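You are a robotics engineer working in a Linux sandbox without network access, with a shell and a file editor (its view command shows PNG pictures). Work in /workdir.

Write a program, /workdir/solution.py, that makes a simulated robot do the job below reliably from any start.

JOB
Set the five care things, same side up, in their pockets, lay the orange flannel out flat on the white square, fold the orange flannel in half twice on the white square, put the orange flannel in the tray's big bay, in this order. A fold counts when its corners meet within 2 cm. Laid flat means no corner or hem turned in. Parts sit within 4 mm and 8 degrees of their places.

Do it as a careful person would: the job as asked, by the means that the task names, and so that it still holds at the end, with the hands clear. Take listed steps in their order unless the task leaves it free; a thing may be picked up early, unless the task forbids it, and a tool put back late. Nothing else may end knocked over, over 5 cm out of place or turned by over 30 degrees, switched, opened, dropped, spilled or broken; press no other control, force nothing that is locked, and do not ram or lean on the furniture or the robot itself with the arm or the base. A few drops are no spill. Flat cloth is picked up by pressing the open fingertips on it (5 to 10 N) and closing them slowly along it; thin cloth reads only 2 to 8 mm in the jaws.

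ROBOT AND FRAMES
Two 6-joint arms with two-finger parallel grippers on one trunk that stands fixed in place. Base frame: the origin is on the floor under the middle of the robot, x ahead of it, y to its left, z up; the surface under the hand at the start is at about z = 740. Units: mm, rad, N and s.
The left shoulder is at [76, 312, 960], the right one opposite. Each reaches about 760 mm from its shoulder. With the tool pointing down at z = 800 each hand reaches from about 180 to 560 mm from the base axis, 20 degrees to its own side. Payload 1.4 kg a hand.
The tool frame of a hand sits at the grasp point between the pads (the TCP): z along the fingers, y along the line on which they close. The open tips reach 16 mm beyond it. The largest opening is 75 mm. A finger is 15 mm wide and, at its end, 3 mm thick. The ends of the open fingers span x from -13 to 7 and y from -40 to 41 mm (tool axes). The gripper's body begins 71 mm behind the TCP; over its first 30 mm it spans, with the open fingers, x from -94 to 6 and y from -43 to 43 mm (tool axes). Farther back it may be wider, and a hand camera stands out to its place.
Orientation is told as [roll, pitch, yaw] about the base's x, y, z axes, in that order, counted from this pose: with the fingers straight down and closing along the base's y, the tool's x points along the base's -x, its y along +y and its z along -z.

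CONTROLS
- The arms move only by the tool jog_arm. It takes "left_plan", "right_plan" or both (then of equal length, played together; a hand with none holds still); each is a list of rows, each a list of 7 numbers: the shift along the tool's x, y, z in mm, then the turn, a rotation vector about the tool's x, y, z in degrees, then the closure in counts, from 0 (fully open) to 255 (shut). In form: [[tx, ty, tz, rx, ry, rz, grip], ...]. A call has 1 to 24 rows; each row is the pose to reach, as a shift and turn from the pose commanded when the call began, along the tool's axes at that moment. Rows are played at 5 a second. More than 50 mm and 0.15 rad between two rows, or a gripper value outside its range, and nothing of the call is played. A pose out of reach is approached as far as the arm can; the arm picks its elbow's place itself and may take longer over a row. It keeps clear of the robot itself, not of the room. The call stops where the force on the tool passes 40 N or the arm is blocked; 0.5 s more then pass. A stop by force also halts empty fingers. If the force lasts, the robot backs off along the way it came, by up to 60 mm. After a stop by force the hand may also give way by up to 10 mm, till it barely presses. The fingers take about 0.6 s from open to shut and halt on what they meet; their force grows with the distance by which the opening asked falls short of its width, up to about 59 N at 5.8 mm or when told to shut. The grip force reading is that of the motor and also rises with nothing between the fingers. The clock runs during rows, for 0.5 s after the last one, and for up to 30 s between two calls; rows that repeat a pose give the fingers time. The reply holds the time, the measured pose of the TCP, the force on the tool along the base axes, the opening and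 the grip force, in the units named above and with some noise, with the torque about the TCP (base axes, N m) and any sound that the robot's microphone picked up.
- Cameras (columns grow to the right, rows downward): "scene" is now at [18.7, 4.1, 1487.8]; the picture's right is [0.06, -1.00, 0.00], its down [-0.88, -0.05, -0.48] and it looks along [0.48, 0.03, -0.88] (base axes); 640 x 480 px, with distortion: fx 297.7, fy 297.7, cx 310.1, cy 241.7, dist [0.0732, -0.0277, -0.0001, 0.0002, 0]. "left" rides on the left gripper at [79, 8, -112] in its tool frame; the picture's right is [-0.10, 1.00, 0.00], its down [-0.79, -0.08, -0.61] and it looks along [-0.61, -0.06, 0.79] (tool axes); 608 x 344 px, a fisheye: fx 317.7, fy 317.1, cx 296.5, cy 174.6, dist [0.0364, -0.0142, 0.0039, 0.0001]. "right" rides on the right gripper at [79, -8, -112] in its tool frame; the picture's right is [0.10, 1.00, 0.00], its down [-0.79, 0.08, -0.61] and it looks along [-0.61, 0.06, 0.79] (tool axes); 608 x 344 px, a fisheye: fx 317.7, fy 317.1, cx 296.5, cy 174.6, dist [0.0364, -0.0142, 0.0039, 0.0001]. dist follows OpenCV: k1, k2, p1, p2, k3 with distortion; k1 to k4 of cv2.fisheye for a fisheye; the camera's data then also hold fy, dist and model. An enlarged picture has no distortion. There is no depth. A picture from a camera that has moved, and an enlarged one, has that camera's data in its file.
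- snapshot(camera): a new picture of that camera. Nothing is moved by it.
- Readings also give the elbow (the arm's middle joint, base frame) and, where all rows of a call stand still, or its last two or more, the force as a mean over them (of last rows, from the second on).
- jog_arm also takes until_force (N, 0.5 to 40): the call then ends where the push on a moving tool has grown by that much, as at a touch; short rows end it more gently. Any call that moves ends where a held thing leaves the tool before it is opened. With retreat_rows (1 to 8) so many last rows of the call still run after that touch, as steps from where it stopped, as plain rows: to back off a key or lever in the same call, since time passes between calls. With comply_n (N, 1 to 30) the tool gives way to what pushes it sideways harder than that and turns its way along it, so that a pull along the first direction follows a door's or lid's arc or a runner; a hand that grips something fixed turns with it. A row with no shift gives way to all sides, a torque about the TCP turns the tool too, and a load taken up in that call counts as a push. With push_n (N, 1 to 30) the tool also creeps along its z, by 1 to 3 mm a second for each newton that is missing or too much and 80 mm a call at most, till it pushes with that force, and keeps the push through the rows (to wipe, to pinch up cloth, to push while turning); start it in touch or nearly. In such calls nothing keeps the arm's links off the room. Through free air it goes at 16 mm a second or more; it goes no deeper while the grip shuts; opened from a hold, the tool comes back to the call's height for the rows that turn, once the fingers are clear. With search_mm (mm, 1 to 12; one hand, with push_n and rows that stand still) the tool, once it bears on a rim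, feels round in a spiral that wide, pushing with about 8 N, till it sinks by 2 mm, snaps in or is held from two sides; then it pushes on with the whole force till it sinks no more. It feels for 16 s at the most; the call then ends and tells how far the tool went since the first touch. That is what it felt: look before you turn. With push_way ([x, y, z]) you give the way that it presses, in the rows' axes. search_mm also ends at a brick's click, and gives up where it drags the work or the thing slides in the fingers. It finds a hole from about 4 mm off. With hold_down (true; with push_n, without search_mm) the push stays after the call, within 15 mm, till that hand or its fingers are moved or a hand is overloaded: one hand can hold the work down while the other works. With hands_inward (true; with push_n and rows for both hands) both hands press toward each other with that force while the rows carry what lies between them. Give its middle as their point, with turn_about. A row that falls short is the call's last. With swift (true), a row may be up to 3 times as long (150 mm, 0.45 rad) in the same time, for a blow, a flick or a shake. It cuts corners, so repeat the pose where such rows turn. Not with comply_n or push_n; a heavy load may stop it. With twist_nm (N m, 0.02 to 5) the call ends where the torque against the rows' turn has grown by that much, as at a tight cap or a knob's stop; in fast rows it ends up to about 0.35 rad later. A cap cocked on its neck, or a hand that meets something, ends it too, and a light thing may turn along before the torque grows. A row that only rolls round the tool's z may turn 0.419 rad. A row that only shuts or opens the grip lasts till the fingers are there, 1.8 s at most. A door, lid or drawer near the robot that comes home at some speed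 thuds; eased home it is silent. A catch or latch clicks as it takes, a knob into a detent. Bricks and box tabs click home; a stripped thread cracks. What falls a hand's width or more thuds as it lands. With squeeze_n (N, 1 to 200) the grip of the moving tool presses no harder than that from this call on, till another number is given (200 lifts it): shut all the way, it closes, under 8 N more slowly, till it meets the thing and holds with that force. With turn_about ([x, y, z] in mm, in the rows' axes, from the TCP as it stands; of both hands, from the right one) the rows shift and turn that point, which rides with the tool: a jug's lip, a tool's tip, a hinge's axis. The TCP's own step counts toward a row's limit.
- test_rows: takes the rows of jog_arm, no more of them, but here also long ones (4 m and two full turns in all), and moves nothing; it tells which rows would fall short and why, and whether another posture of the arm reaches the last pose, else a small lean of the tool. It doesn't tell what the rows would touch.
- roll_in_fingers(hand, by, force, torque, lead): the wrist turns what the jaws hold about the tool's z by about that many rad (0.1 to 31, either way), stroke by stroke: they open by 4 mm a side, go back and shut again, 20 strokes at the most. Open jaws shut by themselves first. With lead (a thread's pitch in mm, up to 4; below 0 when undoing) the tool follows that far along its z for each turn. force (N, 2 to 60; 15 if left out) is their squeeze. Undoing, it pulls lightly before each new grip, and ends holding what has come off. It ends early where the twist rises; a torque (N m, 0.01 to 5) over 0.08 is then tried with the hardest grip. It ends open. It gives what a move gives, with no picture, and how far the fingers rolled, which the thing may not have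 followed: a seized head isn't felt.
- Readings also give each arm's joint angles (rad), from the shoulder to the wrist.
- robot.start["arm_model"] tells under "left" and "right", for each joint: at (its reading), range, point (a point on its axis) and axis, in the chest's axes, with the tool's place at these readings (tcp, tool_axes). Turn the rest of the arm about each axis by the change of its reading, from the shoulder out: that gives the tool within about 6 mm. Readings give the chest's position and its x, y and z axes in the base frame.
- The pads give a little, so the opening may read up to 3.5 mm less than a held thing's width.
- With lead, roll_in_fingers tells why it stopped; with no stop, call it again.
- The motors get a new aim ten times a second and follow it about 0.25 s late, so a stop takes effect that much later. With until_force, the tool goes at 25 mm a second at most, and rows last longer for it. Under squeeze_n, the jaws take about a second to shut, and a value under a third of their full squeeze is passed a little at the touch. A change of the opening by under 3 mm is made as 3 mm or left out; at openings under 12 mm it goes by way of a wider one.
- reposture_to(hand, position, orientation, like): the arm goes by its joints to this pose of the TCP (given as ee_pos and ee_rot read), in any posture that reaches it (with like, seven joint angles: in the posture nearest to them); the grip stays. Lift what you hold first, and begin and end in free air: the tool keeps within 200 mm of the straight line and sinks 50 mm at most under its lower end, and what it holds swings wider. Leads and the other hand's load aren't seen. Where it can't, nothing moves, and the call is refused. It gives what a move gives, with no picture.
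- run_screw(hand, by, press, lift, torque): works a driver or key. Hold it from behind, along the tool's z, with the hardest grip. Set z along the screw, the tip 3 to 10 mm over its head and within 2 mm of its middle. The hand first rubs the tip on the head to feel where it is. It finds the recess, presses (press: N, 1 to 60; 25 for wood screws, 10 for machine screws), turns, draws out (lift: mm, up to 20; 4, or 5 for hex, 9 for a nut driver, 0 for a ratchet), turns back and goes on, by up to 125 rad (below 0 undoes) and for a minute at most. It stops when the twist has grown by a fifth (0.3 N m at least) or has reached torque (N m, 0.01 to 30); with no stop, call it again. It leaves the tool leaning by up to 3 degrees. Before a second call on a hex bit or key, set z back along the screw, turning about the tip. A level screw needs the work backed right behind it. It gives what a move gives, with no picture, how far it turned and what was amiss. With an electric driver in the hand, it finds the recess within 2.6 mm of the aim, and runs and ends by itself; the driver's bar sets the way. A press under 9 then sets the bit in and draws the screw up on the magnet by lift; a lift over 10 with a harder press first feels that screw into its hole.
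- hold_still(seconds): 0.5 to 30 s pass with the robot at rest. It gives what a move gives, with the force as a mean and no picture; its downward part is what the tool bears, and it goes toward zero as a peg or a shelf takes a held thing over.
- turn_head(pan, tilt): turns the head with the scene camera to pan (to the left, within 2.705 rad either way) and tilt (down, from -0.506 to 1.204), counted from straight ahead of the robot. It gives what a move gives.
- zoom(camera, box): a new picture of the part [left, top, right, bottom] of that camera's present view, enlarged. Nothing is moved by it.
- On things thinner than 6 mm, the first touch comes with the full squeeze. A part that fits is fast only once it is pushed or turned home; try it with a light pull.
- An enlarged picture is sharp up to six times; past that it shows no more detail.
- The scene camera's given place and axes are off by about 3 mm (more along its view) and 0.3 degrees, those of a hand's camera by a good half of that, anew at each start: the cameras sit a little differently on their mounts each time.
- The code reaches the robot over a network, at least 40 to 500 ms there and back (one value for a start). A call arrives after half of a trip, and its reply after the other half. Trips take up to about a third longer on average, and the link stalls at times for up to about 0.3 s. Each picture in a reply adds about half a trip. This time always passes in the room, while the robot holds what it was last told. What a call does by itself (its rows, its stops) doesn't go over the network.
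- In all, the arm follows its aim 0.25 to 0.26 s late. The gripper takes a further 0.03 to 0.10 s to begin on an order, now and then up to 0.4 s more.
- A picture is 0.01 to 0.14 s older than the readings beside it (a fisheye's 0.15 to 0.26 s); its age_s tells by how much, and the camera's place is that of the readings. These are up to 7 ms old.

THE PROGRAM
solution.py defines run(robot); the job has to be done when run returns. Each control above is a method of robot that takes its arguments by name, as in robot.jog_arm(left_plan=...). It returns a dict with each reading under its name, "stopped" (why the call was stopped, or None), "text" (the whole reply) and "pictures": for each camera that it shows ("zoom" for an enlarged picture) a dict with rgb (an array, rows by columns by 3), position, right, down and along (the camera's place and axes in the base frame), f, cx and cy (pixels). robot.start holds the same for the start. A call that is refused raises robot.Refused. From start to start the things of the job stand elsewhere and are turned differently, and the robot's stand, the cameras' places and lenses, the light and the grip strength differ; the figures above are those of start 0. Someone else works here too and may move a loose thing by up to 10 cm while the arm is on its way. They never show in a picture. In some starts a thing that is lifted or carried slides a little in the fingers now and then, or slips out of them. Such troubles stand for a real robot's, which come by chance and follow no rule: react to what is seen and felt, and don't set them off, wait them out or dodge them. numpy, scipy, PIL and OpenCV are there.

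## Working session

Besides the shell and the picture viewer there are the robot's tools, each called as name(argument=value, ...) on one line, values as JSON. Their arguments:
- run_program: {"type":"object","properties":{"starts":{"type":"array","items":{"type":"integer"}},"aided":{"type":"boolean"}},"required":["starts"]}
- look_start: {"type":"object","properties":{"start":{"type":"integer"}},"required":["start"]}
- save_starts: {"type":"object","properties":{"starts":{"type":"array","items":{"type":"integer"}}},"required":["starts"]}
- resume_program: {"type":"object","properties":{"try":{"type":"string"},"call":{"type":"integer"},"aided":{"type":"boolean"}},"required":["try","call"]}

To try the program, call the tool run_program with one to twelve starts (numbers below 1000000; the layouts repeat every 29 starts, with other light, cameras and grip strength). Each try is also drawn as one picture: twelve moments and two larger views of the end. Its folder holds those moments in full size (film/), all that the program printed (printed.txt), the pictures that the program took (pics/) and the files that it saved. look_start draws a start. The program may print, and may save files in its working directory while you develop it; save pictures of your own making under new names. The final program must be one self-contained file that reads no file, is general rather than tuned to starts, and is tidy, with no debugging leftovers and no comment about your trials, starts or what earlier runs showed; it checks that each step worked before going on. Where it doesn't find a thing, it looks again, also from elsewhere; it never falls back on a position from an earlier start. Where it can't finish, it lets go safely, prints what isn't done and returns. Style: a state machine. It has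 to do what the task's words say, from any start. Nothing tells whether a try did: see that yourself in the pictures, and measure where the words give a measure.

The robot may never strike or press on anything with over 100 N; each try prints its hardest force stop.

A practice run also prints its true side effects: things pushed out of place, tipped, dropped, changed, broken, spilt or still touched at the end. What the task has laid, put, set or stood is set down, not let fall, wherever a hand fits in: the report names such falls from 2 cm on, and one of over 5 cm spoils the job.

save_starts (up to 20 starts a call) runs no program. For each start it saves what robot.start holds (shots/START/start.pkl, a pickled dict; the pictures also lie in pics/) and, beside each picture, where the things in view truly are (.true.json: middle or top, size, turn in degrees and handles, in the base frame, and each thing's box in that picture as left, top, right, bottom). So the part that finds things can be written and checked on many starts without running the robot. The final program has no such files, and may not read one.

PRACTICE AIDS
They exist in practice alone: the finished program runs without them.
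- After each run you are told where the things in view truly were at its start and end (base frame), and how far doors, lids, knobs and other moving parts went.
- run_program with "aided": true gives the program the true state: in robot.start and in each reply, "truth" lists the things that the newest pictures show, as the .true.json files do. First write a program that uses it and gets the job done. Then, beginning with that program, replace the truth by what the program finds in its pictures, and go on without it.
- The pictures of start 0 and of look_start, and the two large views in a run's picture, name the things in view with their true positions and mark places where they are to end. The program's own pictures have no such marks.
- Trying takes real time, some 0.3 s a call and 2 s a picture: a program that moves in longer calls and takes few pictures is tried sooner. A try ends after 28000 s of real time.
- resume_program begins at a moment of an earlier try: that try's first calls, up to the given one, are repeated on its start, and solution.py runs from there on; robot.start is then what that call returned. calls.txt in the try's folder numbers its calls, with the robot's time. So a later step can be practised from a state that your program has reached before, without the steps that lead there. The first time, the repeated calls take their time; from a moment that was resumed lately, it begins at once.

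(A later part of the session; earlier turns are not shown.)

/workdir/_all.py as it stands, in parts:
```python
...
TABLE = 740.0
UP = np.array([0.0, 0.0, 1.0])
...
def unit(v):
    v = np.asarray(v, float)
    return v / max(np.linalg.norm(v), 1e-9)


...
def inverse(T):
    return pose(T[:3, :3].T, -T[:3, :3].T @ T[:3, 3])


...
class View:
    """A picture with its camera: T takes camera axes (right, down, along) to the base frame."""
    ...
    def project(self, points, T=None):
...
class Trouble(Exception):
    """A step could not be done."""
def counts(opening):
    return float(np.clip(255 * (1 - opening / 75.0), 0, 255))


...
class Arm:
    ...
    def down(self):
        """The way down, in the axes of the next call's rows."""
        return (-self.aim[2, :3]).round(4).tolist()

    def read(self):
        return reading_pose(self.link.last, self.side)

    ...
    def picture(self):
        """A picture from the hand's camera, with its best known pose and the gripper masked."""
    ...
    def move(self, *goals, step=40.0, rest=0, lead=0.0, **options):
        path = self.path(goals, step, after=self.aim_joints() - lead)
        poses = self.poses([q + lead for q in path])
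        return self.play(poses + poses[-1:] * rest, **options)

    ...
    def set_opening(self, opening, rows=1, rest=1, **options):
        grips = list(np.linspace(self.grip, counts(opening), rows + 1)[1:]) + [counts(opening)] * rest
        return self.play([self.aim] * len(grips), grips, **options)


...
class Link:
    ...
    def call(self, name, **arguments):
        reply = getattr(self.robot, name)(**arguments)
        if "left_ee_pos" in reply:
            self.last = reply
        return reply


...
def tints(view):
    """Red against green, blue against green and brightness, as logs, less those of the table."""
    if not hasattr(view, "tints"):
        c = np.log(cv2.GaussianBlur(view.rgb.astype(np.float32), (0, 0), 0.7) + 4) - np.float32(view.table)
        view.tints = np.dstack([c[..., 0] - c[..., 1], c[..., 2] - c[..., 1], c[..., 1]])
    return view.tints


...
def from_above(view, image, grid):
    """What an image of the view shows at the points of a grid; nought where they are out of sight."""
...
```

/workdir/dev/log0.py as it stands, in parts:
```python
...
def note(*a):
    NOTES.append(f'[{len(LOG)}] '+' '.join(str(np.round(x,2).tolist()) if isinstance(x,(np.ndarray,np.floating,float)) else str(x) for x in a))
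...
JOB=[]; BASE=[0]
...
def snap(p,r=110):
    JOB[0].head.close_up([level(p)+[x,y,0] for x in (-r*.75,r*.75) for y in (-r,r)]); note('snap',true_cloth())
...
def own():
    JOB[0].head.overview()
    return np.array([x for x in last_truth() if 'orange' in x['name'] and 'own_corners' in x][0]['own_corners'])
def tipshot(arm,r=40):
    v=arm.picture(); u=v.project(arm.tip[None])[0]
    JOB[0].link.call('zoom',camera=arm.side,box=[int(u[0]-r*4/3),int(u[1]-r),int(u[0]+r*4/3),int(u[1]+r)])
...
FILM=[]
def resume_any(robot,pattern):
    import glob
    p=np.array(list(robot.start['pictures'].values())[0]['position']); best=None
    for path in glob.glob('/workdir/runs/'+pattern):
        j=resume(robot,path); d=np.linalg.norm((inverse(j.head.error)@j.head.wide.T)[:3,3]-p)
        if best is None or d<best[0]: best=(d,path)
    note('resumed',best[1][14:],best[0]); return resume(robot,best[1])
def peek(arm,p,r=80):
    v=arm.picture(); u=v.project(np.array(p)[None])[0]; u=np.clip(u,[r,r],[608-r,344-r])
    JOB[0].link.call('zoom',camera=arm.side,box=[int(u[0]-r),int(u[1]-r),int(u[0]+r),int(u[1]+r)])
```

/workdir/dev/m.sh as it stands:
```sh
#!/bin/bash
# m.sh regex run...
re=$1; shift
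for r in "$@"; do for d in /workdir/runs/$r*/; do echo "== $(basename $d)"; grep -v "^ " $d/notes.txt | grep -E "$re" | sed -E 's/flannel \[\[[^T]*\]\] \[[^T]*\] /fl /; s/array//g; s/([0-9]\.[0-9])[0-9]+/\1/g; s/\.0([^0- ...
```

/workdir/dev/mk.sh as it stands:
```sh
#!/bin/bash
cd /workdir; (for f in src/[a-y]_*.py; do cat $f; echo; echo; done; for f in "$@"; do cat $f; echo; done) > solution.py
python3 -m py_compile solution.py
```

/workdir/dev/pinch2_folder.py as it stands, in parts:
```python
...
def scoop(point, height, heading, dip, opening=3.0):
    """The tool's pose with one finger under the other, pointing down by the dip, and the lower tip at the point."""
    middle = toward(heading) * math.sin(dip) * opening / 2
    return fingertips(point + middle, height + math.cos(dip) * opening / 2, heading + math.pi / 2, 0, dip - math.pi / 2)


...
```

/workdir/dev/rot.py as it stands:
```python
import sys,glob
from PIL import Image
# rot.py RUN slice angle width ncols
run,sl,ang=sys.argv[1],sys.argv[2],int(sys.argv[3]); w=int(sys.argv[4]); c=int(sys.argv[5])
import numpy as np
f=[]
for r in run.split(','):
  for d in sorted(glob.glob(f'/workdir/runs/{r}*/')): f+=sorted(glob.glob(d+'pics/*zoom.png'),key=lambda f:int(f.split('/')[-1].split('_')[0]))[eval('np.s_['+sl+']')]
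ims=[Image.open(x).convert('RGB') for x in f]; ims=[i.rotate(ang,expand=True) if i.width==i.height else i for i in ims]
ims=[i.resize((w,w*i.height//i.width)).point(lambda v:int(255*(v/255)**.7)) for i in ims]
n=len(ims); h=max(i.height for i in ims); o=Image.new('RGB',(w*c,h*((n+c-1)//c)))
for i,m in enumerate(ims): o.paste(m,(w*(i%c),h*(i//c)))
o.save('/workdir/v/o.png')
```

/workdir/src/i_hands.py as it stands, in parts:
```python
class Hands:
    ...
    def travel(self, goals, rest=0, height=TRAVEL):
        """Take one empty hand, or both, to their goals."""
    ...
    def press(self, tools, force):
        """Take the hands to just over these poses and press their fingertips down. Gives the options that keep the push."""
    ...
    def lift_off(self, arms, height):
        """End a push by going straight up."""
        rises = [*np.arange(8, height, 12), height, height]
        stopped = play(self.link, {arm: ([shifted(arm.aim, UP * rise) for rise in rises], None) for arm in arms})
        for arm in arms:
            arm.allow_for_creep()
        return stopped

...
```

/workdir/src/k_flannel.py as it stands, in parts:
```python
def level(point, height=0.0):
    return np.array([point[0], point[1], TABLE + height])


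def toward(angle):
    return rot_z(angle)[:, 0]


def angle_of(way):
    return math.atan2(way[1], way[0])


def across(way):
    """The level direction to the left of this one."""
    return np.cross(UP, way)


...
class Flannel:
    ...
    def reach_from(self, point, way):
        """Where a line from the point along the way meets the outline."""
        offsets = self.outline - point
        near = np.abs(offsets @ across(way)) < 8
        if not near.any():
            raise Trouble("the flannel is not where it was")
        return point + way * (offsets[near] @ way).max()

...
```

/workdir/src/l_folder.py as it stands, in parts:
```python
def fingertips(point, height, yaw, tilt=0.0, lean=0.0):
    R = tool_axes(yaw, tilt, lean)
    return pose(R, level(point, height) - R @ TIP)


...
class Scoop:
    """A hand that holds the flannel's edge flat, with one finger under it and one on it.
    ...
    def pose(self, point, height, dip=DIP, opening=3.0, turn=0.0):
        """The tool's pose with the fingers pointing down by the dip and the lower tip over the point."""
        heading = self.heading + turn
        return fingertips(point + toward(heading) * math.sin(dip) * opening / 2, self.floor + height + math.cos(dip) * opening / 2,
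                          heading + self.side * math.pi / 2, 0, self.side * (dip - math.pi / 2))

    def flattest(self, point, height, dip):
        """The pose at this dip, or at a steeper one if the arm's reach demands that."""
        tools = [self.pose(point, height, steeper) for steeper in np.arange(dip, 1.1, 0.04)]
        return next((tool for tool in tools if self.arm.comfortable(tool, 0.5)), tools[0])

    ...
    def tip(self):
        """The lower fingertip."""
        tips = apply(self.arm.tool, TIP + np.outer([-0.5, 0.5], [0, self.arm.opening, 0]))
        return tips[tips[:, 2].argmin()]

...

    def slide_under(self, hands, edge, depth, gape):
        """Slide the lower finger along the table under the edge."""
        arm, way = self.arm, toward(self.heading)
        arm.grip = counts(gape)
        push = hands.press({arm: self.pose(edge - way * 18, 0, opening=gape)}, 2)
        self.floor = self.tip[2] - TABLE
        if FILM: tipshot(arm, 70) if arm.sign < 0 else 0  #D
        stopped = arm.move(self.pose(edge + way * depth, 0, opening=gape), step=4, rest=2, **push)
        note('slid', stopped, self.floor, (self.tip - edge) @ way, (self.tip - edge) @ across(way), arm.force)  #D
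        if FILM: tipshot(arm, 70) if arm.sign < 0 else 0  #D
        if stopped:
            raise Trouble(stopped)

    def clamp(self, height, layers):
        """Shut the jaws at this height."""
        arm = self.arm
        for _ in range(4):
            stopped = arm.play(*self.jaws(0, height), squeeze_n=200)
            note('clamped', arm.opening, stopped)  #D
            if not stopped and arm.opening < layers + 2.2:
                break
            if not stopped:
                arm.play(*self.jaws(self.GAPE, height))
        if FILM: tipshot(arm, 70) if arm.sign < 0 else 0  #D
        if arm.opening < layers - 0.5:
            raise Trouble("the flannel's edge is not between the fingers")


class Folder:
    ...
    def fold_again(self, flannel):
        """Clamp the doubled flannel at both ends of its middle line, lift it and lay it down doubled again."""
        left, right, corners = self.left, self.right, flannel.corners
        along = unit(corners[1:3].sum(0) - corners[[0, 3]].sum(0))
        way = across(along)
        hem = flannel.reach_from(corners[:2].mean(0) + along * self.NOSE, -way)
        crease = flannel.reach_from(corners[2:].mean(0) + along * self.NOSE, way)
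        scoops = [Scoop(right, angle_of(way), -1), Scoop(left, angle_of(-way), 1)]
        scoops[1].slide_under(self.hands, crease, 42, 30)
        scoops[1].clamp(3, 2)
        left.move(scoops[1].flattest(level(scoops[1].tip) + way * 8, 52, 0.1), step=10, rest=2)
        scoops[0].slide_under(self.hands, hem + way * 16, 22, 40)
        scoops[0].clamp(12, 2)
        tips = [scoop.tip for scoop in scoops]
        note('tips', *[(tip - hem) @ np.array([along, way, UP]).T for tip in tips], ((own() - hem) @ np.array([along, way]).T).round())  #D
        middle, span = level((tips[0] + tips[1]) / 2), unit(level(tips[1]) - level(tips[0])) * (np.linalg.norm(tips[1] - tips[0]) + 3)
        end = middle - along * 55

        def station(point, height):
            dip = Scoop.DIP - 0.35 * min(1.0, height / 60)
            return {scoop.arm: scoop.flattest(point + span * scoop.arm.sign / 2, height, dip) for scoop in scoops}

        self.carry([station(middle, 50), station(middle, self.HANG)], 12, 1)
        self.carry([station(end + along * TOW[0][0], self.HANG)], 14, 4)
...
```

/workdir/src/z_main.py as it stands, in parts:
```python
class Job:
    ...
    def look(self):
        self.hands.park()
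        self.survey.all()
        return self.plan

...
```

View /workdir/v/o.png

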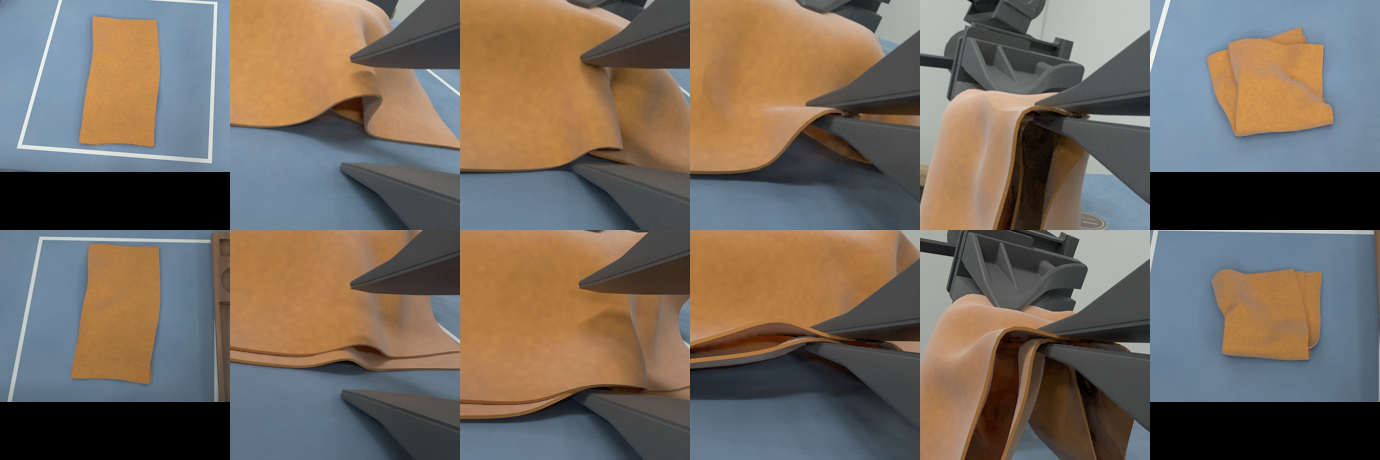

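```bash
cd /workdir && cat > dev/c2.py <<'EOF'
@guarded
def run(robot):
    j=resume_any(robot,'074_*/ck_turned.pkl'); self=j.folder; flannel=self.look(); H=self.hands
    left, right, corners = self.left, self.right, flannel.corners
    along = unit(corners[1:3].sum(0) - corners[[0, 3]].sum(0)); way = across(along)
    hem = flannel.reach_from(corners[:2].mean(0) + along * self.NOSE, -way)
    S=Scoop(right, angle_of(way), -1); right.grip=counts(50)
    H.travel({right: S.pose(hem - way * 30+along*8, 6, .5,opening=50)}, 4)
    for inset,tilt in ((70,.45),(45,.55),(20,.6)):
        left.grip=counts(75); p=hem+way*inset
        push=H.press({left:fingertips(p,0,angle_of(-way),tilt)},5); hem=hem+(level(left.tip)-p)*.7
        for g in (68,62,56):
            left.set_opening(g,3,2); peek(right,hem+UP*8,56)
        left.set_opening(75,5,2); H.lift_off([left],25); note(inset,((own()-hem)@np.array([along,way]).T).round())
EOF
dev/mk.sh dev/log0.py src/z_main.py dev/c2.py
```

```text
(no output)
```

resume_program(try="074_start15", call=87, aided=true)

```text
start 15: the program ran to its end; ended at 294 s after 47 calls; force stops 0; side effects: none; picture: runs/084_start15/film.png
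truly, at the start (base frame, mm): wooden care tray middle [622.0, -261.0, 751.0], turned 1.0 degrees; small wax tin middle [664.0, 293.0, 753.0], turned 147.0 degrees; crepe eraser middle [370.0, -285.0, 754.0], turned 175.0 degrees; small wax tin middle [589.0, -452.0, 753.0], turned -141.0 degrees; cream jar middle [394.0, 445.0, 764.0], turned 52.0 degrees; welt brush middle [529.0, 436.0, 758.0], turned -124.0 degrees; orange flannel middle [541.0, 135.0, 749.0], its own corners [[448.0, 49.0, 741.0], [583.0, -20.0, 743.0], [638.0, 222.0, 741.0], [496.0, 286.0, 741.0]], 57% lying open; white square top [397.0, 130.0, 740.0], turned -90.0 degrees; tray's big bay top [556.0, -262.0, 745.0], turned 1.0 degrees
truly, at the end (base frame, mm): wooden care tray middle [622.0, -261.0, 751.0], turned 1.0 degrees; small wax tin middle [664.0, 293.0, 753.0], turned 147.0 degrees; crepe eraser middle [370.0, -285.0, 754.0], turned 175.0 degrees; small wax tin middle [589.0, -452.0, 753.0], turned -141.0 degrees; cream jar middle [394.0, 445.0, 764.0], turned 52.0 degrees; welt brush middle [529.0, 436.0, 758.0], turned -124.0 degrees; orange flannel middle [384.0, 120.0, 743.0], its own corners [[263.0, 48.0, 741.0], [263.0, 47.0, 743.0], [510.0, 69.0, 741.0], [512.0, 75.0, 741.0]], 52% lying open; white square top [397.0, 130.0, 740.0], turned -90.0 degrees
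```

resume_program(try="074_start4", call=91, aided=true)

```text
start 4: the program ran to its end; ended at 269 s after 47 calls; force stops 0; side effects: care tray is still touched; picture: runs/085_start4/film.png
truly, at the start (base frame, mm): wooden care tray middle [354.0, -139.0, 751.0], turned 3.0 degrees; small wax tin middle [333.0, 392.0, 753.0], turned 168.0 degrees; crepe eraser middle [528.0, -440.0, 754.0], turned -10.0 degrees; small wax tin middle [594.0, -219.0, 753.0], turned 47.0 degrees; cream jar middle [470.0, 468.0, 764.0], turned 61.0 degrees; welt brush middle [637.0, 397.0, 758.0], turned 140.0 degrees; orange flannel middle [491.0, 135.0, 749.0], its own corners [[398.0, 49.0, 741.0], [533.0, -20.0, 743.0], [588.0, 222.0, 741.0], [446.0, 286.0, 741.0]], 57% lying open; white square top [347.0, 130.0, 740.0], turned -90.0 degrees; tray's big bay top [288.0, -142.0, 745.0], turned 3.0 degrees
truly, at the end (base frame, mm): wooden care tray middle [356.0, -136.0, 751.0], turned 3.0 degrees; small wax tin middle [333.0, 392.0, 753.0], turned 168.0 degrees; small wax tin middle [594.0, -219.0, 753.0], turned 47.0 degrees; cream jar middle [470.0, 468.0, 764.0], turned 61.0 degrees; welt brush middle [637.0, 397.0, 758.0], turned 140.0 degrees; orange flannel middle [380.0, 118.0, 743.0], its own corners [[254.0, 62.0, 742.0], [249.0, 65.0, 744.0], [498.0, 59.0, 743.0], [503.0, 58.0, 741.0]], 51% lying open; white square top [347.0, 130.0, 740.0], turned -90.0 degrees; tray's big bay top [290.0, -139.0, 745.0], turned 3.0 degrees
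```

```bash
cd /workdir && dev/m.sh '\] [0-9]|Trouble|Error' 084 085; python3 dev/rot.py 084,085 1: 90 210 6
```

```text
== 084_start15
[2] fl 179 TRUE1 gaps [1,-2] [-2,-7] at [[251,66,741],[508,94,741]]
[19] 70 [[-145,4],[-145,3],[112,-2],[114,5]]
[33] 45 [[-141,-2],[-142,-3],[109,-7],[112,-0]]
[47] 20 [[-136,-14],[-136,-15],[112,-15],[115,-9]]
== 085_start4
[2] fl 178 TRUE1 gaps [-5,3] [-4,0] at [[240,72,742],[495,73,741]]
[19] 70 [[-140,9],[-144,13],[110,7],[115,7]]
[33] 45 [[-135,6],[-139,9],[113,2],[118,2]]
[47] 20 [[-129,-2],[-134,1],[115,-5],[120,-6]]
```

View /workdir/v/o.png

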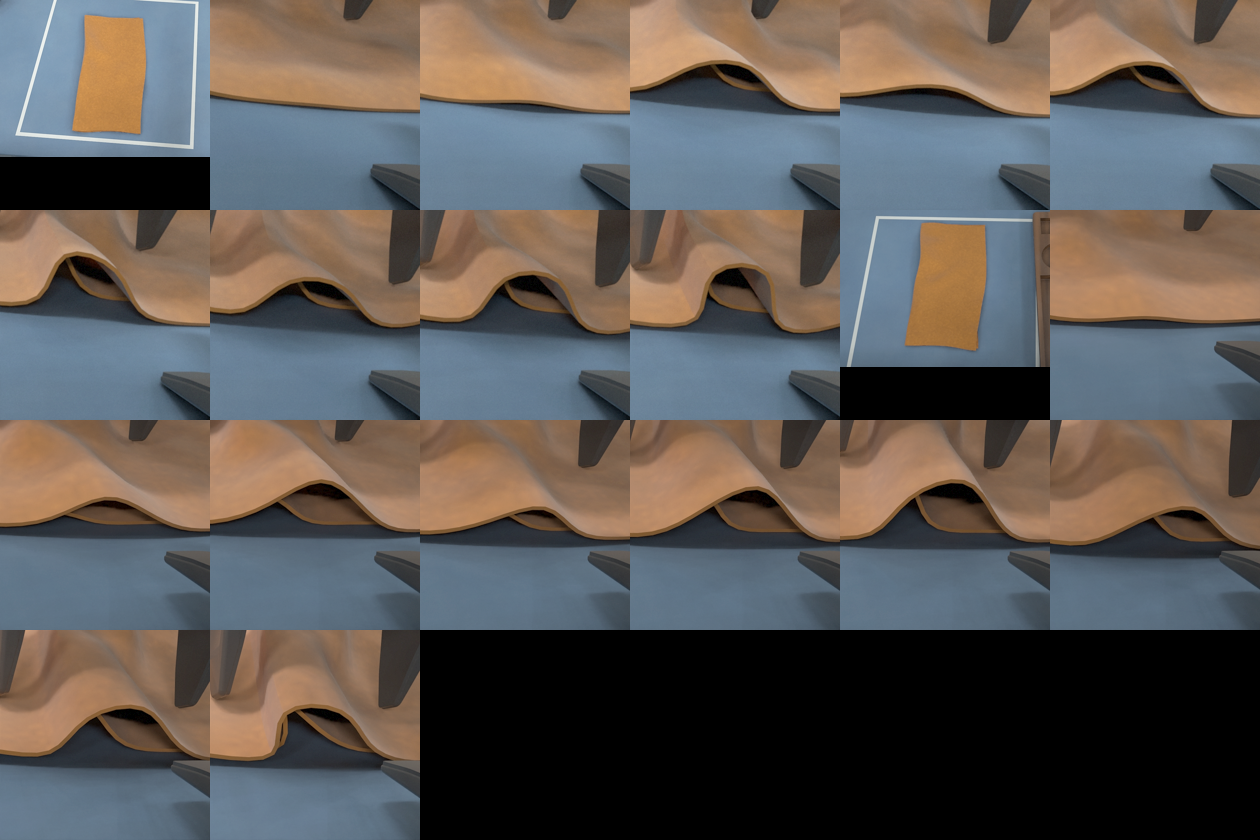

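```bash
cd /workdir && cat > dev/c2.py <<'EOF'
@guarded
def run(robot):
    j=resume_any(robot,'074_*/ck_turned.pkl'); self=j.folder; flannel=self.look(); H=self.hands
    left, right, corners = self.left, self.right, flannel.corners
    along = unit(corners[1:3].sum(0) - corners[[0, 3]].sum(0)); way = across(along)
    hem = flannel.reach_from(corners[:2].mean(0) + along * self.NOSE, -way)
    crease = flannel.reach_from(corners[2:].mean(0) + along * self.NOSE, way)
    S=Scoop(right, angle_of(way), -1); L=Scoop(left, angle_of(-way), 1); right.grip=counts(50)
    H.travel({right: S.pose(hem - way * 25+along*8, 14, .55,opening=50)}, 4)
    def rep(*a): snap(hem+way*60-along*16,170); note(*a,((own()-hem)@np.array([along,way]).T).round())
    L.slide_under(H,crease,24,26); L.clamp(3,2); p=level(L.tip); rep('clamp')
    for d,h,dip in ((0,40,.1),(10,40,.1),(20,40,.1),(30,40,.1),(40,40,.1)):
        T=L.flattest(p+way*d,h,dip); left.move(T,step=10,rest=3); peek(right,hem+way*(d*.5+5)+UP*8,70)
        if d%20==0: rep('L',d,h)
EOF
dev/mk.sh dev/log0.py src/z_main.py dev/c2.py
```

```text
(no output)
```

resume_program(try="074_start15", call=87, aided=true)

```text
start 15: the program ran to its end; ended at 246 s after 31 calls; force stops 0; side effects: flannel is still touched; picture: runs/086_start15/film.png
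truly, at the start (base frame, mm): wooden care tray middle [622.0, -261.0, 751.0], turned 1.0 degrees; small wax tin middle [664.0, 293.0, 753.0], turned 147.0 degrees; crepe eraser middle [370.0, -285.0, 754.0], turned 175.0 degrees; small wax tin middle [589.0, -452.0, 753.0], turned -141.0 degrees; cream jar middle [394.0, 445.0, 764.0], turned 52.0 degrees; welt brush middle [529.0, 436.0, 758.0], turned -124.0 degrees; orange flannel middle [541.0, 135.0, 749.0], its own corners [[448.0, 49.0, 741.0], [583.0, -20.0, 743.0], [638.0, 222.0, 741.0], [496.0, 286.0, 741.0]], 57% lying open; white square top [397.0, 130.0, 740.0], turned -90.0 degrees; tray's big bay top [556.0, -262.0, 745.0], turned 1.0 degrees
truly, at the end (base frame, mm): wooden care tray middle [622.0, -261.0, 751.0], turned 1.0 degrees; small wax tin middle [664.0, 293.0, 753.0], turned 147.0 degrees; crepe eraser middle [370.0, -285.0, 754.0], turned 175.0 degrees; small wax tin middle [589.0, -452.0, 753.0], turned -141.0 degrees; cream jar middle [394.0, 445.0, 764.0], turned 52.0 degrees; welt brush middle [529.0, 436.0, 758.0], turned -124.0 degrees; orange flannel middle [395.0, 154.0, 757.0], its own corners [[268.0, 91.0, 741.0], [275.0, 92.0, 743.0], [511.0, 121.0, 743.0], [519.0, 121.0, 741.0]], 44% lying open; white square top [397.0, 130.0, 740.0], turned -90.0 degrees
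```

resume_program(try="074_start4", call=91, aided=true)

```text
start 4: the program ran to its end; ended at 226 s after 31 calls; force stops 0; side effects: flannel is still touched; picture: runs/087_start4/film.png
truly, at the start (base frame, mm): wooden care tray middle [354.0, -139.0, 751.0], turned 3.0 degrees; small wax tin middle [333.0, 392.0, 753.0], turned 168.0 degrees; crepe eraser middle [528.0, -440.0, 754.0], turned -10.0 degrees; small wax tin middle [594.0, -219.0, 753.0], turned 47.0 degrees; cream jar middle [470.0, 468.0, 764.0], turned 61.0 degrees; welt brush middle [637.0, 397.0, 758.0], turned 140.0 degrees; orange flannel middle [491.0, 135.0, 749.0], its own corners [[398.0, 49.0, 741.0], [533.0, -20.0, 743.0], [588.0, 222.0, 741.0], [446.0, 286.0, 741.0]], 57% lying open; white square top [347.0, 130.0, 740.0], turned -90.0 degrees; tray's big bay top [288.0, -142.0, 745.0], turned 3.0 degrees
truly, at the end (base frame, mm): wooden care tray middle [354.0, -139.0, 751.0], turned 3.0 degrees; small wax tin middle [333.0, 392.0, 753.0], turned 168.0 degrees; small wax tin middle [594.0, -219.0, 753.0], turned 47.0 degrees; cream jar middle [470.0, 468.0, 764.0], turned 61.0 degrees; welt brush middle [637.0, 397.0, 758.0], turned 140.0 degrees; orange flannel middle [388.0, 160.0, 754.0], its own corners [[269.0, 96.0, 741.0], [267.0, 99.0, 743.0], [505.0, 121.0, 743.0], [507.0, 115.0, 741.0]], 45% lying open; white square top [347.0, 130.0, 740.0], turned -90.0 degrees; tray's big bay top [288.0, -142.0, 745.0], turned 3.0 degrees
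```

```bash
cd /workdir && dev/m.sh '\] (L|clamp )|Trouble|Error' 086 087; python3 dev/rot.py 086,087 0: 90 270 5
```

```text
== 086_start15
[10] clamp [[-146,7],[-146,6],[110,4],[113,10]]
[15] L 0 40 [[-146,10],[-143,12],[108,11],[113,13]]
[23] L 20 40 [[-132,26],[-125,26],[117,24],[123,26]]
[31] L 40 40 [[-127,28],[-120,29],[118,36],[126,36]]
== 087_start4
[10] clamp [[-145,9],[-149,13],[107,10],[111,10]]
[15] L 0 40 [[-127,30],[-128,34],[127,21],[128,18]]
[23] L 20 40 [[-124,30],[-125,33],[128,35],[130,29]]
[31] L 40 40 [[-115,33],[-117,36],[121,58],[123,52]]
```

View /workdir/v/o.png

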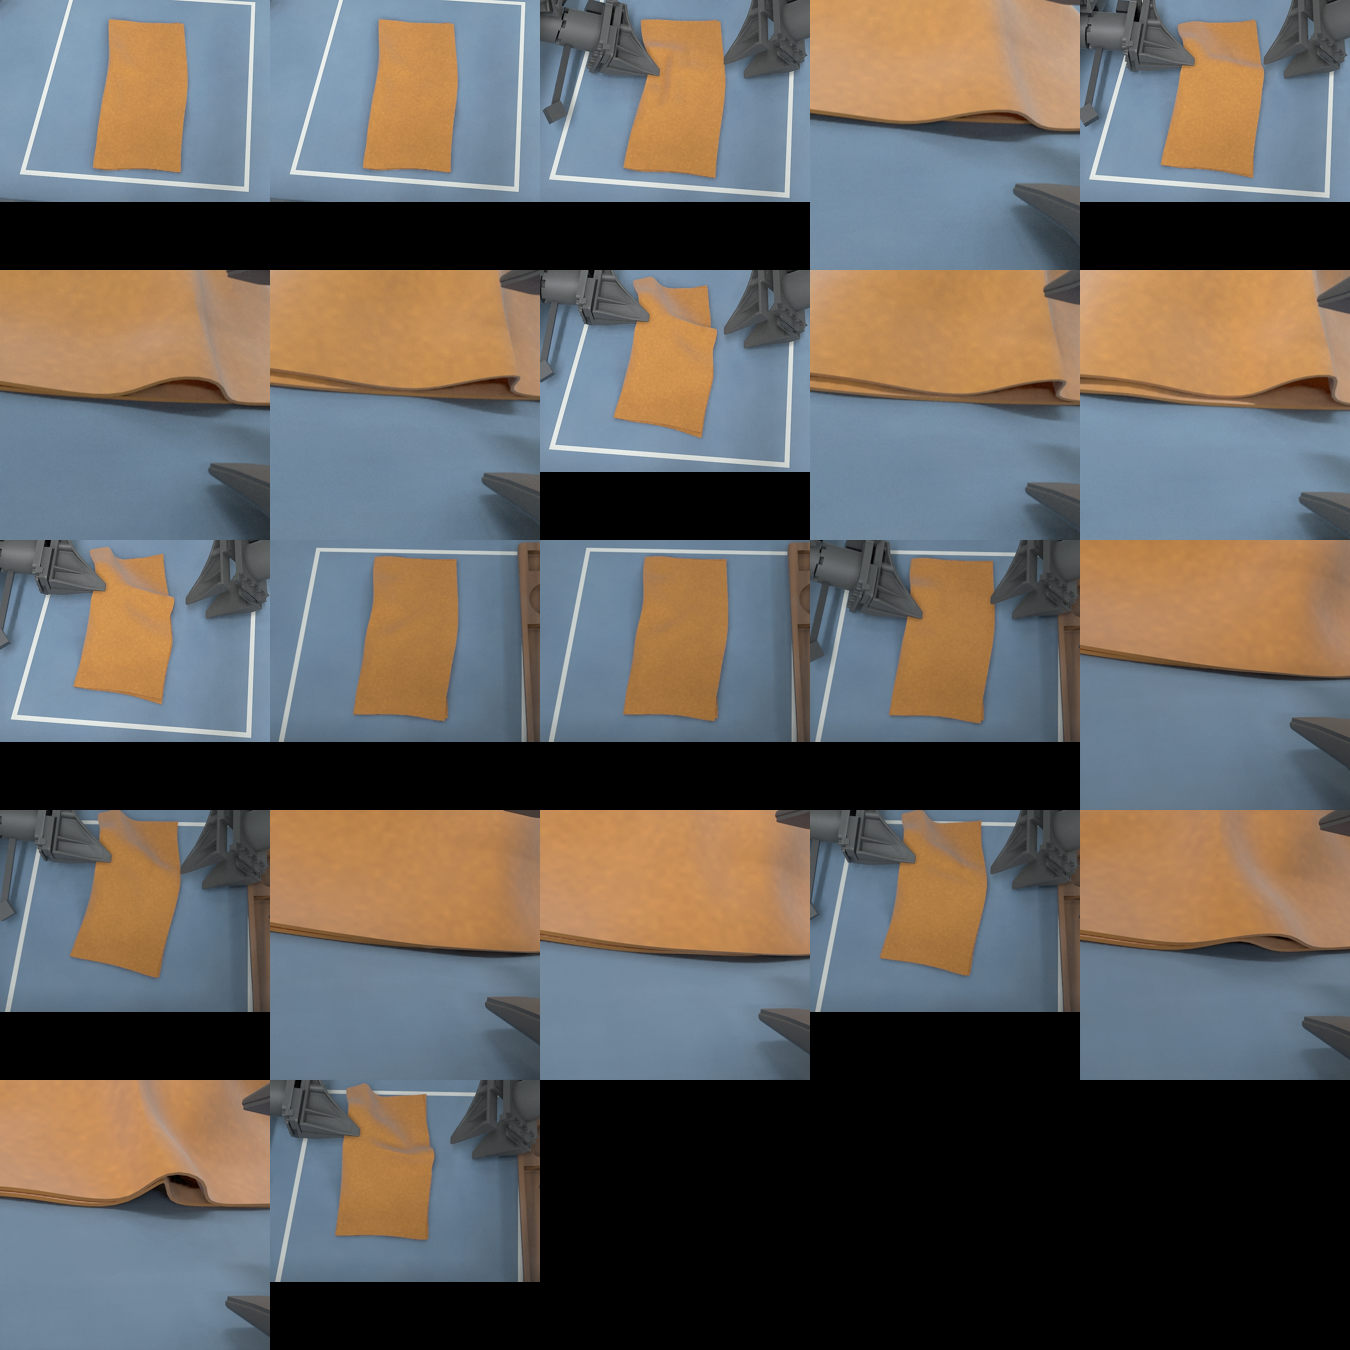

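```bash
cd /workdir && cat >> dev/log0.py <<'EOF'
def wall(arm,p,along,name,r=60):
    v=arm.picture(); u=v.project(np.array(p)[None]+UP*8)[0]; u=np.clip(u,[r,r],[608-r,344-r])
    z=View(JOB[0].link.call('zoom',camera=arm.side,box=[int(u[0]-r),int(u[1]-r),int(u[0]+r),int(u[1]+r)])['pictures']['zoom'])
    z.T=v.T@inverse(v.read@v.mount)@z.T
    G=p+np.arange(-36,36,.25)[None,:,None]*along+np.arange(26,-10,-.25)[:,None,None]*UP
    im=np.ascontiguousarray(from_above(z,z.rgb,G)); im[104,::20]=255; im[100:108,::40]=255; im[::4,144]=255
    cv2.imwrite(f'w_{name}.png',im[...,::-1])
EOF
cat > dev/c2.py <<'EOF'
@guarded
def run(robot):
    j=resume_any(robot,'074_*/ck_turned.pkl'); self=j.folder; flannel=self.look(); H=self.hands
    left, right, corners = self.left, self.right, flannel.corners
    along = unit(corners[1:3].sum(0) - corners[[0, 3]].sum(0)); way = across(along)
    hem = flannel.reach_from(corners[:2].mean(0) + along * self.NOSE, -way)
    S=Scoop(right, angle_of(way)+.55, -1); right.grip=counts(50)
    H.travel({right: S.flattest(hem - way * 28+along*22, 10, .55)}, 4)
    for i,(inset,g0,gs) in enumerate(((35,75,(66,60)),(35,60,(52,46)),(18,50,(44,38)))):
        left.grip=counts(g0); p=hem+way*inset
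        push=H.press({left:fingertips(p,0,angle_of(-way),.6)},6); hem=hem+(level(left.tip)-p)
        for k,g in enumerate(gs):
            left.set_opening(g,3,2); wall(right,hem,along,f'{i}{k}')
        left.set_opening(g0,5,2); H.lift_off([left],25); note('L',inset,((own()-hem)@np.array([along,way]).T).round())
EOF
dev/mk.sh dev/log0.py src/z_main.py dev/c2.py
cat > dev/walls.py <<'EOF'
import sys,glob,cv2,numpy as np
rows=[]
for r in sys.argv[2:]:
  for d in sorted(glob.glob(f'/workdir/runs/{r}*/')): rows+=[cv2.imread(f) for f in sorted(glob.glob(d+'w_*.png'))]
n=int(sys.argv[1])
while len(rows)%n: rows.append(rows[0]*0)
o=np.vstack([np.hstack(rows[i:i+n]) for i in range(0,len(rows),n)]); o=np.uint8(255*(o/255.)**.65)
cv2.imwrite('/workdir/v/o.png',cv2.resize(o,None,fx=.8,fy=.8,interpolation=cv2.INTER_AREA))
EOF
```

```text
(no output)
```

resume_program(try="074_start15", call=87, aided=true)

```text
start 15: the program ran to its end; ended at 208 s after 2 calls; force stops 0; side effects: none; picture: runs/088_start15/film.png
truly, at the start (base frame, mm): wooden care tray middle [622.0, -261.0, 751.0], turned 1.0 degrees; small wax tin middle [664.0, 293.0, 753.0], turned 147.0 degrees; crepe eraser middle [370.0, -285.0, 754.0], turned 175.0 degrees; small wax tin middle [589.0, -452.0, 753.0], turned -141.0 degrees; cream jar middle [394.0, 445.0, 764.0], turned 52.0 degrees; welt brush middle [529.0, 436.0, 758.0], turned -124.0 degrees; orange flannel middle [541.0, 135.0, 749.0], its own corners [[448.0, 49.0, 741.0], [583.0, -20.0, 743.0], [638.0, 222.0, 741.0], [496.0, 286.0, 741.0]], 57% lying open; white square top [397.0, 130.0, 740.0], turned -90.0 degrees; tray's big bay top [556.0, -262.0, 745.0], turned 1.0 degrees
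truly, at the end (base frame, mm): wooden care tray middle [622.0, -261.0, 751.0], turned 1.0 degrees; small wax tin middle [664.0, 293.0, 753.0], turned 147.0 degrees; crepe eraser middle [370.0, -285.0, 754.0], turned 175.0 degrees; small wax tin middle [589.0, -452.0, 753.0], turned -141.0 degrees; cream jar middle [394.0, 445.0, 764.0], turned 52.0 degrees; welt brush middle [529.0, 436.0, 758.0], turned -124.0 degrees; orange flannel middle [377.0, 136.0, 743.0], its own corners [[251.0, 66.0, 741.0], [252.0, 64.0, 743.0], [506.0, 87.0, 741.0], [508.0, 94.0, 741.0]], 52% lying open; white square top [397.0, 130.0, 740.0], turned -90.0 degrees; tray's big bay top [556.0, -262.0, 745.0], turned 1.0 degrees
EXC
```

resume_program(try="074_start13", call=87, aided=true)

```text
start 13: the program ran to its end; ended at 205 s after 2 calls; force stops 0; side effects: none; picture: runs/089_start13/film.png
truly, at the start (base frame, mm): wooden care tray middle [493.0, -165.0, 751.0], turned -156.0 degrees; small wax tin middle [672.0, 387.0, 753.0], turned 102.0 degrees; crepe eraser middle [744.0, -374.0, 754.0], turned 64.0 degrees; small wax tin middle [438.0, -421.0, 753.0], turned -173.0 degrees; cream jar middle [372.0, 411.0, 764.0], turned 15.0 degrees; welt brush middle [428.0, 522.0, 758.0], turned -73.0 degrees; orange flannel middle [541.0, 185.0, 749.0], its own corners [[448.0, 99.0, 741.0], [583.0, 30.0, 743.0], [638.0, 272.0, 741.0], [496.0, 336.0, 741.0]], 57% lying open; white square top [397.0, 180.0, 740.0], turned -90.0 degrees; tray's big bay top [554.0, -138.0, 745.0], turned -156.0 degrees
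truly, at the end (base frame, mm): wooden care tray middle [493.0, -165.0, 751.0], turned -156.0 degrees; small wax tin middle [672.0, 387.0, 753.0], turned 102.0 degrees; crepe eraser middle [744.0, -374.0, 754.0], turned 64.0 degrees; small wax tin middle [438.0, -421.0, 753.0], turned -173.0 degrees; cream jar middle [372.0, 411.0, 764.0], turned 15.0 degrees; welt brush middle [428.0, 522.0, 758.0], turned -73.0 degrees; orange flannel middle [379.0, 167.0, 742.0], its own corners [[249.0, 104.0, 741.0], [247.0, 108.0, 743.0], [503.0, 110.0, 742.0], [507.0, 111.0, 741.0]], 53% lying open; white square top [397.0, 180.0, 740.0], turned -90.0 degrees; tray's big bay top [554.0, -138.0, 745.0], turned -156.0 degrees
EXC
```

resume_program(try="074_start6", call=88, aided=true)

```text
start 6: the program ran to its end; ended at 249 s after 38 calls; force stops 0; side effects: care tray is still touched; picture: runs/090_start6/film.png
truly, at the start (base frame, mm): wooden care tray middle [347.0, -151.0, 751.0], turned 83.0 degrees; small wax tin middle [298.0, 447.0, 753.0], turned -70.0 degrees; crepe eraser middle [304.0, -412.0, 754.0], turned 3.0 degrees; small wax tin middle [663.0, -275.0, 753.0], turned 16.0 degrees; cream jar middle [620.0, 274.0, 764.0], turned -89.0 degrees; welt brush middle [548.0, 495.0, 758.0], turned -154.0 degrees; orange flannel middle [491.0, 185.0, 749.0], its own corners [[398.0, 99.0, 741.0], [533.0, 30.0, 743.0], [588.0, 272.0, 741.0], [446.0, 336.0, 741.0]], 57% lying open; white square top [347.0, 180.0, 740.0], turned -90.0 degrees; tray's big bay top [339.0, -217.0, 745.0], turned 83.0 degrees
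truly, at the end (base frame, mm): wooden care tray middle [346.0, -150.0, 751.0], turned 83.0 degrees; small wax tin middle [298.0, 447.0, 753.0], turned -70.0 degrees; crepe eraser middle [304.0, -412.0, 754.0], turned 3.0 degrees; small wax tin middle [663.0, -275.0, 753.0], turned 16.0 degrees; cream jar middle [620.0, 274.0, 764.0], turned -89.0 degrees; welt brush middle [548.0, 495.0, 758.0], turned -154.0 degrees; orange flannel middle [382.0, 150.0, 743.0], its own corners [[255.0, 92.0, 741.0], [251.0, 93.0, 744.0], [502.0, 89.0, 742.0], [506.0, 90.0, 741.0]], 52% lying open; white square top [347.0, 180.0, 740.0], turned -90.0 degrees; tray's big bay top [339.0, -216.0, 745.0], turned 83.0 degrees
```

```bash
cd /workdir && dev/m.sh 'TRUE|Trouble|Error' 088 089 090; python3 dev/walls.py 6 088 089 090
```

```text
== 088_start15
[2] fl 179 TRUE1 gaps [1,-2] [-2,-7] at [[251,66,741],[508,94,741]]
<run_path>.Trouble: the right hand does not reach [432.  40. 760.]
== 089_start13
[2] fl 179 TRUE1 gaps [-2,4] [-4,-1] at [[249,104,741],[507,111,741]]
<run_path>.Trouble: the right hand does not reach [426.  67. 760.]
== 090_start6
[2] fl 179 TRUE1 gaps [-7,2] [-5,-1] at [[240,105,741],[495,99,741]]
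```

View /workdir/v/o.png

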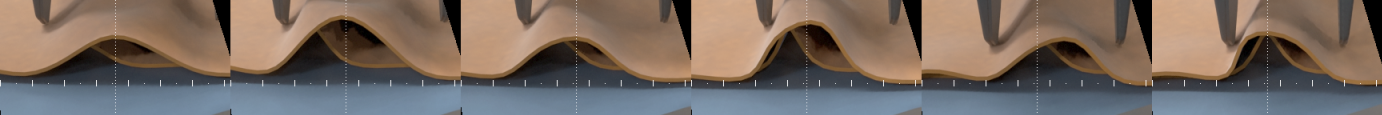

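```bash
cd /workdir && python3 - <<'EOF'
p='/workdir/src/l_folder.py'; s=open(p).read()
old=s[s.index("    def slide_under(self, hands"):s.index("    def clamp(self")]
new='''    def touch_down(self, hands, point, gape):
        """Set the lower fingertip on the table."""
        self.arm.grip = counts(gape)
        hands.press({self.arm: self.pose(point, 0, opening=gape)}, 2)
        self.floor = self.tip[2] - TABLE

    def slide(self, *points):
        """Slide the lower fingertip along the table."""
        arm = self.arm
        stopped = arm.move(*[self.pose(point, 0, opening=arm.opening) for point in points], step=4, rest=2, push_n=2, push_way=arm.down())
        way = toward(self.heading)  #D
        note('slid', stopped, self.floor, (self.tip - points[-1]) @ way, (self.tip - points[-1]) @ across(way), arm.force)  #D
        if FILM and arm.sign < 0: tipshot(arm, 60)  #D
        if stopped:
            raise Trouble(stopped)

    def opening_in(self, edge):
        """The place near a point of the flannel's edge at which that stands highest off the table, and the height."""
        view, way = self.arm.picture(), toward(self.heading)
        spots, heights = np.arange(-36, 37.0), np.arange(-14, 26, 0.5)
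        orange = np.float32(tints(view)[..., 0] - tints(view)[..., 1])
        for _ in range(2):
            wall = edge + spots[:, None, None] * across(way) + heights[:, None] * UP
            profile = heights[(from_above(view, orange, wall) > 0.9).argmax(1)]
            ray = edge + UP * np.percentile(profile, 20) - view.T[:3, 3]
            edge = edge + way * ((view.T[:3, 3] + ray * (TABLE - view.T[2, 3]) / ray[2] - edge) @ way)
        room = np.convolve(profile, np.ones(11) / 11, "same")
        best = np.where(np.abs(spots) < 20, room, -np.inf).argmax()
        note('opening', spots[best], room[best], profile[::4])  #D
        if FILM: tipshot(self.arm, 60)  #D
        return edge + across(way) * spots[best], room[best]

'''
s=s.replace(old,new)
old=s[s.index("        scoops[1].slide_under(self.hands, crease, 42, 30)"):s.index("        tips = [scoop.tip for scoop in scoops]")]
new='''        left.grip = counts(72)
        self.hands.press({left: fingertips(hem + way * 38, 0, angle_of(-way), 0.75)}, 6)
        shove = level(left.tip) - (hem + way * 38)
        hem, crease = hem + shove, crease + shove
        scoops[0].touch_down(self.hands, hem - way * 18, 30)
        left.set_opening(57, 4, 2)
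        door, height = scoops[0].opening_in(hem)
        hem = hem + way * ((door - hem) @ way)
        scoops[0].slide(door - way * 8, door + way * 14)
        left.set_opening(67, 3, 1)
        scoops[0].slide(hem + way * 23)
        scoops[0].clamp(2, 2)
        self.hands.lift_off([left], 20)
        scoops[1].touch_down(self.hands, crease - way * -18, 24)
        scoops[1].slide(crease - way * 26)
        scoops[1].clamp(2, 2)
'''
s=s.replace(old,new).replace("np.linalg.norm(tips[1] - tips[0]) + 3)","np.linalg.norm(tips[1] - tips[0]) + 7)").replace("tipshot(arm, 70)","tipshot(arm, 60)")
open(p,'w').write(s)
EOF
cat > dev/c2.py <<'EOF'
@guarded
def run(robot):
    j=resume_any(robot,'074_*/ck_turned.pkl'); f=j.folder; FILM.append(1)
    f.fold_again(f.look()); f.look()
EOF
dev/mk.sh dev/log0.py src/z_main.py dev/c2.py
```

```text
(no output)
```

resume_program(try="074_start15", call=87, aided=true)

```text
start 15: the program ran to its end; ended at 297 s after 45 calls; force stops 0; side effects: none; picture: runs/091_start15/film.png
truly, at the start (base frame, mm): wooden care tray middle [622.0, -261.0, 751.0], turned 1.0 degrees; small wax tin middle [664.0, 293.0, 753.0], turned 147.0 degrees; crepe eraser middle [370.0, -285.0, 754.0], turned 175.0 degrees; small wax tin middle [589.0, -452.0, 753.0], turned -141.0 degrees; cream jar middle [394.0, 445.0, 764.0], turned 52.0 degrees; welt brush middle [529.0, 436.0, 758.0], turned -124.0 degrees; orange flannel middle [541.0, 135.0, 749.0], its own corners [[448.0, 49.0, 741.0], [583.0, -20.0, 743.0], [638.0, 222.0, 741.0], [496.0, 286.0, 741.0]], 57% lying open; white square top [397.0, 130.0, 740.0], turned -90.0 degrees; tray's big bay top [556.0, -262.0, 745.0], turned 1.0 degrees
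truly, at the end (base frame, mm): wooden care tray middle [622.0, -261.0, 751.0], turned 1.0 degrees; small wax tin middle [664.0, 293.0, 753.0], turned 147.0 degrees; crepe eraser middle [370.0, -285.0, 754.0], turned 175.0 degrees; small wax tin middle [589.0, -452.0, 753.0], turned -141.0 degrees; cream jar middle [394.0, 445.0, 764.0], turned 52.0 degrees; welt brush middle [529.0, 436.0, 758.0], turned -124.0 degrees; orange flannel middle [375.0, 103.0, 746.0], its own corners [[445.0, 57.0, 741.0], [430.0, 43.0, 741.0], [448.0, 58.0, 741.0], [457.0, 78.0, 741.0]], 30% lying open; white square top [397.0, 130.0, 740.0], turned -90.0 degrees; tray's big bay top [556.0, -262.0, 745.0], turned 1.0 degrees
```

resume_program(try="074_start4", call=91, aided=true)

```text
start 4: the program ran to its end; ended at 273 s after 45 calls; force stops 0; side effects: none; picture: runs/092_start4/film.png
truly, at the start (base frame, mm): wooden care tray middle [354.0, -139.0, 751.0], turned 3.0 degrees; small wax tin middle [333.0, 392.0, 753.0], turned 168.0 degrees; crepe eraser middle [528.0, -440.0, 754.0], turned -10.0 degrees; small wax tin middle [594.0, -219.0, 753.0], turned 47.0 degrees; cream jar middle [470.0, 468.0, 764.0], turned 61.0 degrees; welt brush middle [637.0, 397.0, 758.0], turned 140.0 degrees; orange flannel middle [491.0, 135.0, 749.0], its own corners [[398.0, 49.0, 741.0], [533.0, -20.0, 743.0], [588.0, 222.0, 741.0], [446.0, 286.0, 741.0]], 57% lying open; white square top [347.0, 130.0, 740.0], turned -90.0 degrees; tray's big bay top [288.0, -142.0, 745.0], turned 3.0 degrees
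truly, at the end (base frame, mm): wooden care tray middle [354.0, -139.0, 751.0], turned 3.0 degrees; small wax tin middle [333.0, 392.0, 753.0], turned 168.0 degrees; crepe eraser middle [528.0, -440.0, 754.0], turned -10.0 degrees; small wax tin middle [594.0, -219.0, 753.0], turned 47.0 degrees; cream jar middle [470.0, 468.0, 764.0], turned 61.0 degrees; welt brush middle [637.0, 397.0, 758.0], turned 140.0 degrees; orange flannel middle [362.0, 125.0, 747.0], its own corners [[391.0, 58.0, 742.0], [413.0, 69.0, 741.0], [424.0, 63.0, 743.0], [425.0, 62.0, 741.0]], 28% lying open; white square top [347.0, 130.0, 740.0], turned -90.0 degrees; tray's big bay top [288.0, -142.0, 745.0], turned 3.0 degrees
```

resume_program(try="074_start13", call=87, aided=true)

```text
start 13: the program ran to its end; ended at 293 s after 46 calls; force stops 0; side effects: none; picture: runs/093_start13/film.png
truly, at the start (base frame, mm): wooden care tray middle [493.0, -165.0, 751.0], turned -156.0 degrees; small wax tin middle [672.0, 387.0, 753.0], turned 102.0 degrees; crepe eraser middle [744.0, -374.0, 754.0], turned 64.0 degrees; small wax tin middle [438.0, -421.0, 753.0], turned -173.0 degrees; cream jar middle [372.0, 411.0, 764.0], turned 15.0 degrees; welt brush middle [428.0, 522.0, 758.0], turned -73.0 degrees; orange flannel middle [541.0, 185.0, 749.0], its own corners [[448.0, 99.0, 741.0], [583.0, 30.0, 743.0], [638.0, 272.0, 741.0], [496.0, 336.0, 741.0]], 57% lying open; white square top [397.0, 180.0, 740.0], turned -90.0 degrees; tray's big bay top [554.0, -138.0, 745.0], turned -156.0 degrees
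truly, at the end (base frame, mm): wooden care tray middle [493.0, -165.0, 751.0], turned -156.0 degrees; small wax tin middle [672.0, 387.0, 753.0], turned 102.0 degrees; crepe eraser middle [744.0, -374.0, 754.0], turned 64.0 degrees; small wax tin middle [438.0, -421.0, 753.0], turned -173.0 degrees; cream jar middle [372.0, 411.0, 764.0], turned 15.0 degrees; welt brush middle [428.0, 522.0, 758.0], turned -73.0 degrees; orange flannel middle [367.0, 136.0, 747.0], its own corners [[424.0, 66.0, 741.0], [415.0, 63.0, 741.0], [432.0, 94.0, 743.0], [445.0, 100.0, 741.0]], 31% lying open; white square top [397.0, 180.0, 740.0], turned -90.0 degrees; tray's big bay top [554.0, -138.0, 745.0], turned -156.0 degrees
```

```bash
cd /workdir && dev/m.sh 'opening|slid|tips|hang|TRUE2|Trouble|Error' 091 092 093; python3 dev/rot.py 091,092,093 1: 90 230 6
```

```text
== 091_start15
[10] opening 12 10.9 [-0.5,-0.5,-0.5,0.5,1,2.5,5.5,6,6,6.5,7.5,9.5,13,10,5,2,2,1.5,2]
[13] slid 6.2 -2.2 -0.7 [-0.6,-6.1,6.3]
[17] slid 6.2 -2.2 1.8 [-2.3,-4.7,3.7]
[27] slid -6.7 0.1 -1 [-0.5,4.9,5]
[29] tips [-2.3,22.2,10.7] [10.2,84.8,-5.7] [[-126,-27],[-129,-28],[95,-26],[103,-19]]
[32] hang [[-9,-42,-115],[-19,-43,-113],[31,-27,-81],[17,1,-115]]
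[37] held TRUE2 max 43 rel [-16,-11] [2,2] [14,20] at [439,66,741]
[45] fl 131 TRUE2 max 44 rel [-15,-14] [3,1] [12,21] at [445,57,741]
== 092_start4
[10] opening 14 10.1 [0,0,0.5,0,1,3,4,4,3.5,4,5,7.5,11.5,11,7,4,2,1.5,1.5]
[13] slid 13.1 -0.5 1.9 [-1.4,-2.1,2.7]
[17] slid 13.1 0.3 2.2 [-1.9,-4,4]
[27] slid -2 -1.1 -2.1 [1.4,0.7,-1.2]
[29] tips [-3.4,23.8,9.7] [0.9,95.6,3.3] [[-118,-17],[-128,-13],[99,-7],[97,-10]]
[32] hang [[-21,-27,-105],[-23,-16,-122],[55,-16,-75],[27,-8,-93]]
[37] held TRUE2 max 34 rel [14,8] [28,5] [33,6] at [400,62,746]
[45] fl 128 TRUE2 max 34 rel [22,11] [33,5] [34,4] at [391,58,742]
== 093_start13
[10] opening 12 9.6 [0,0,0,0,0,1.5,3,2.5,3,3.5,5,8,12,9,4,2,1.5,1.5,1]
[13] slid 4.8 -0.9 0.1 [-0.7,-5.4,5.3]
[17] slid 4.8 -0.7 3.1 [-3.1,-4.9,3.8]
[27] slid 0.4 -2 -2.6 [1.4,3.9,1]
[29] tips [-5.8,23.7,8.2] [1.5,90.5,4.5] [[-128,-22],[-135,-16],[97,-16],[96,-18]]
[32] hang [[-17,-43,-112],[-28,-40,-112],[46,-17,-76],[32,-2,-94]]
[37] held TRUE2 max 47 rel [-10,-4] [14,22] [25,28] at [420,81,742]
[46] fl 134 TRUE2 max 48 rel [-9,-3] [8,28] [21,34] at [424,66,741]
```

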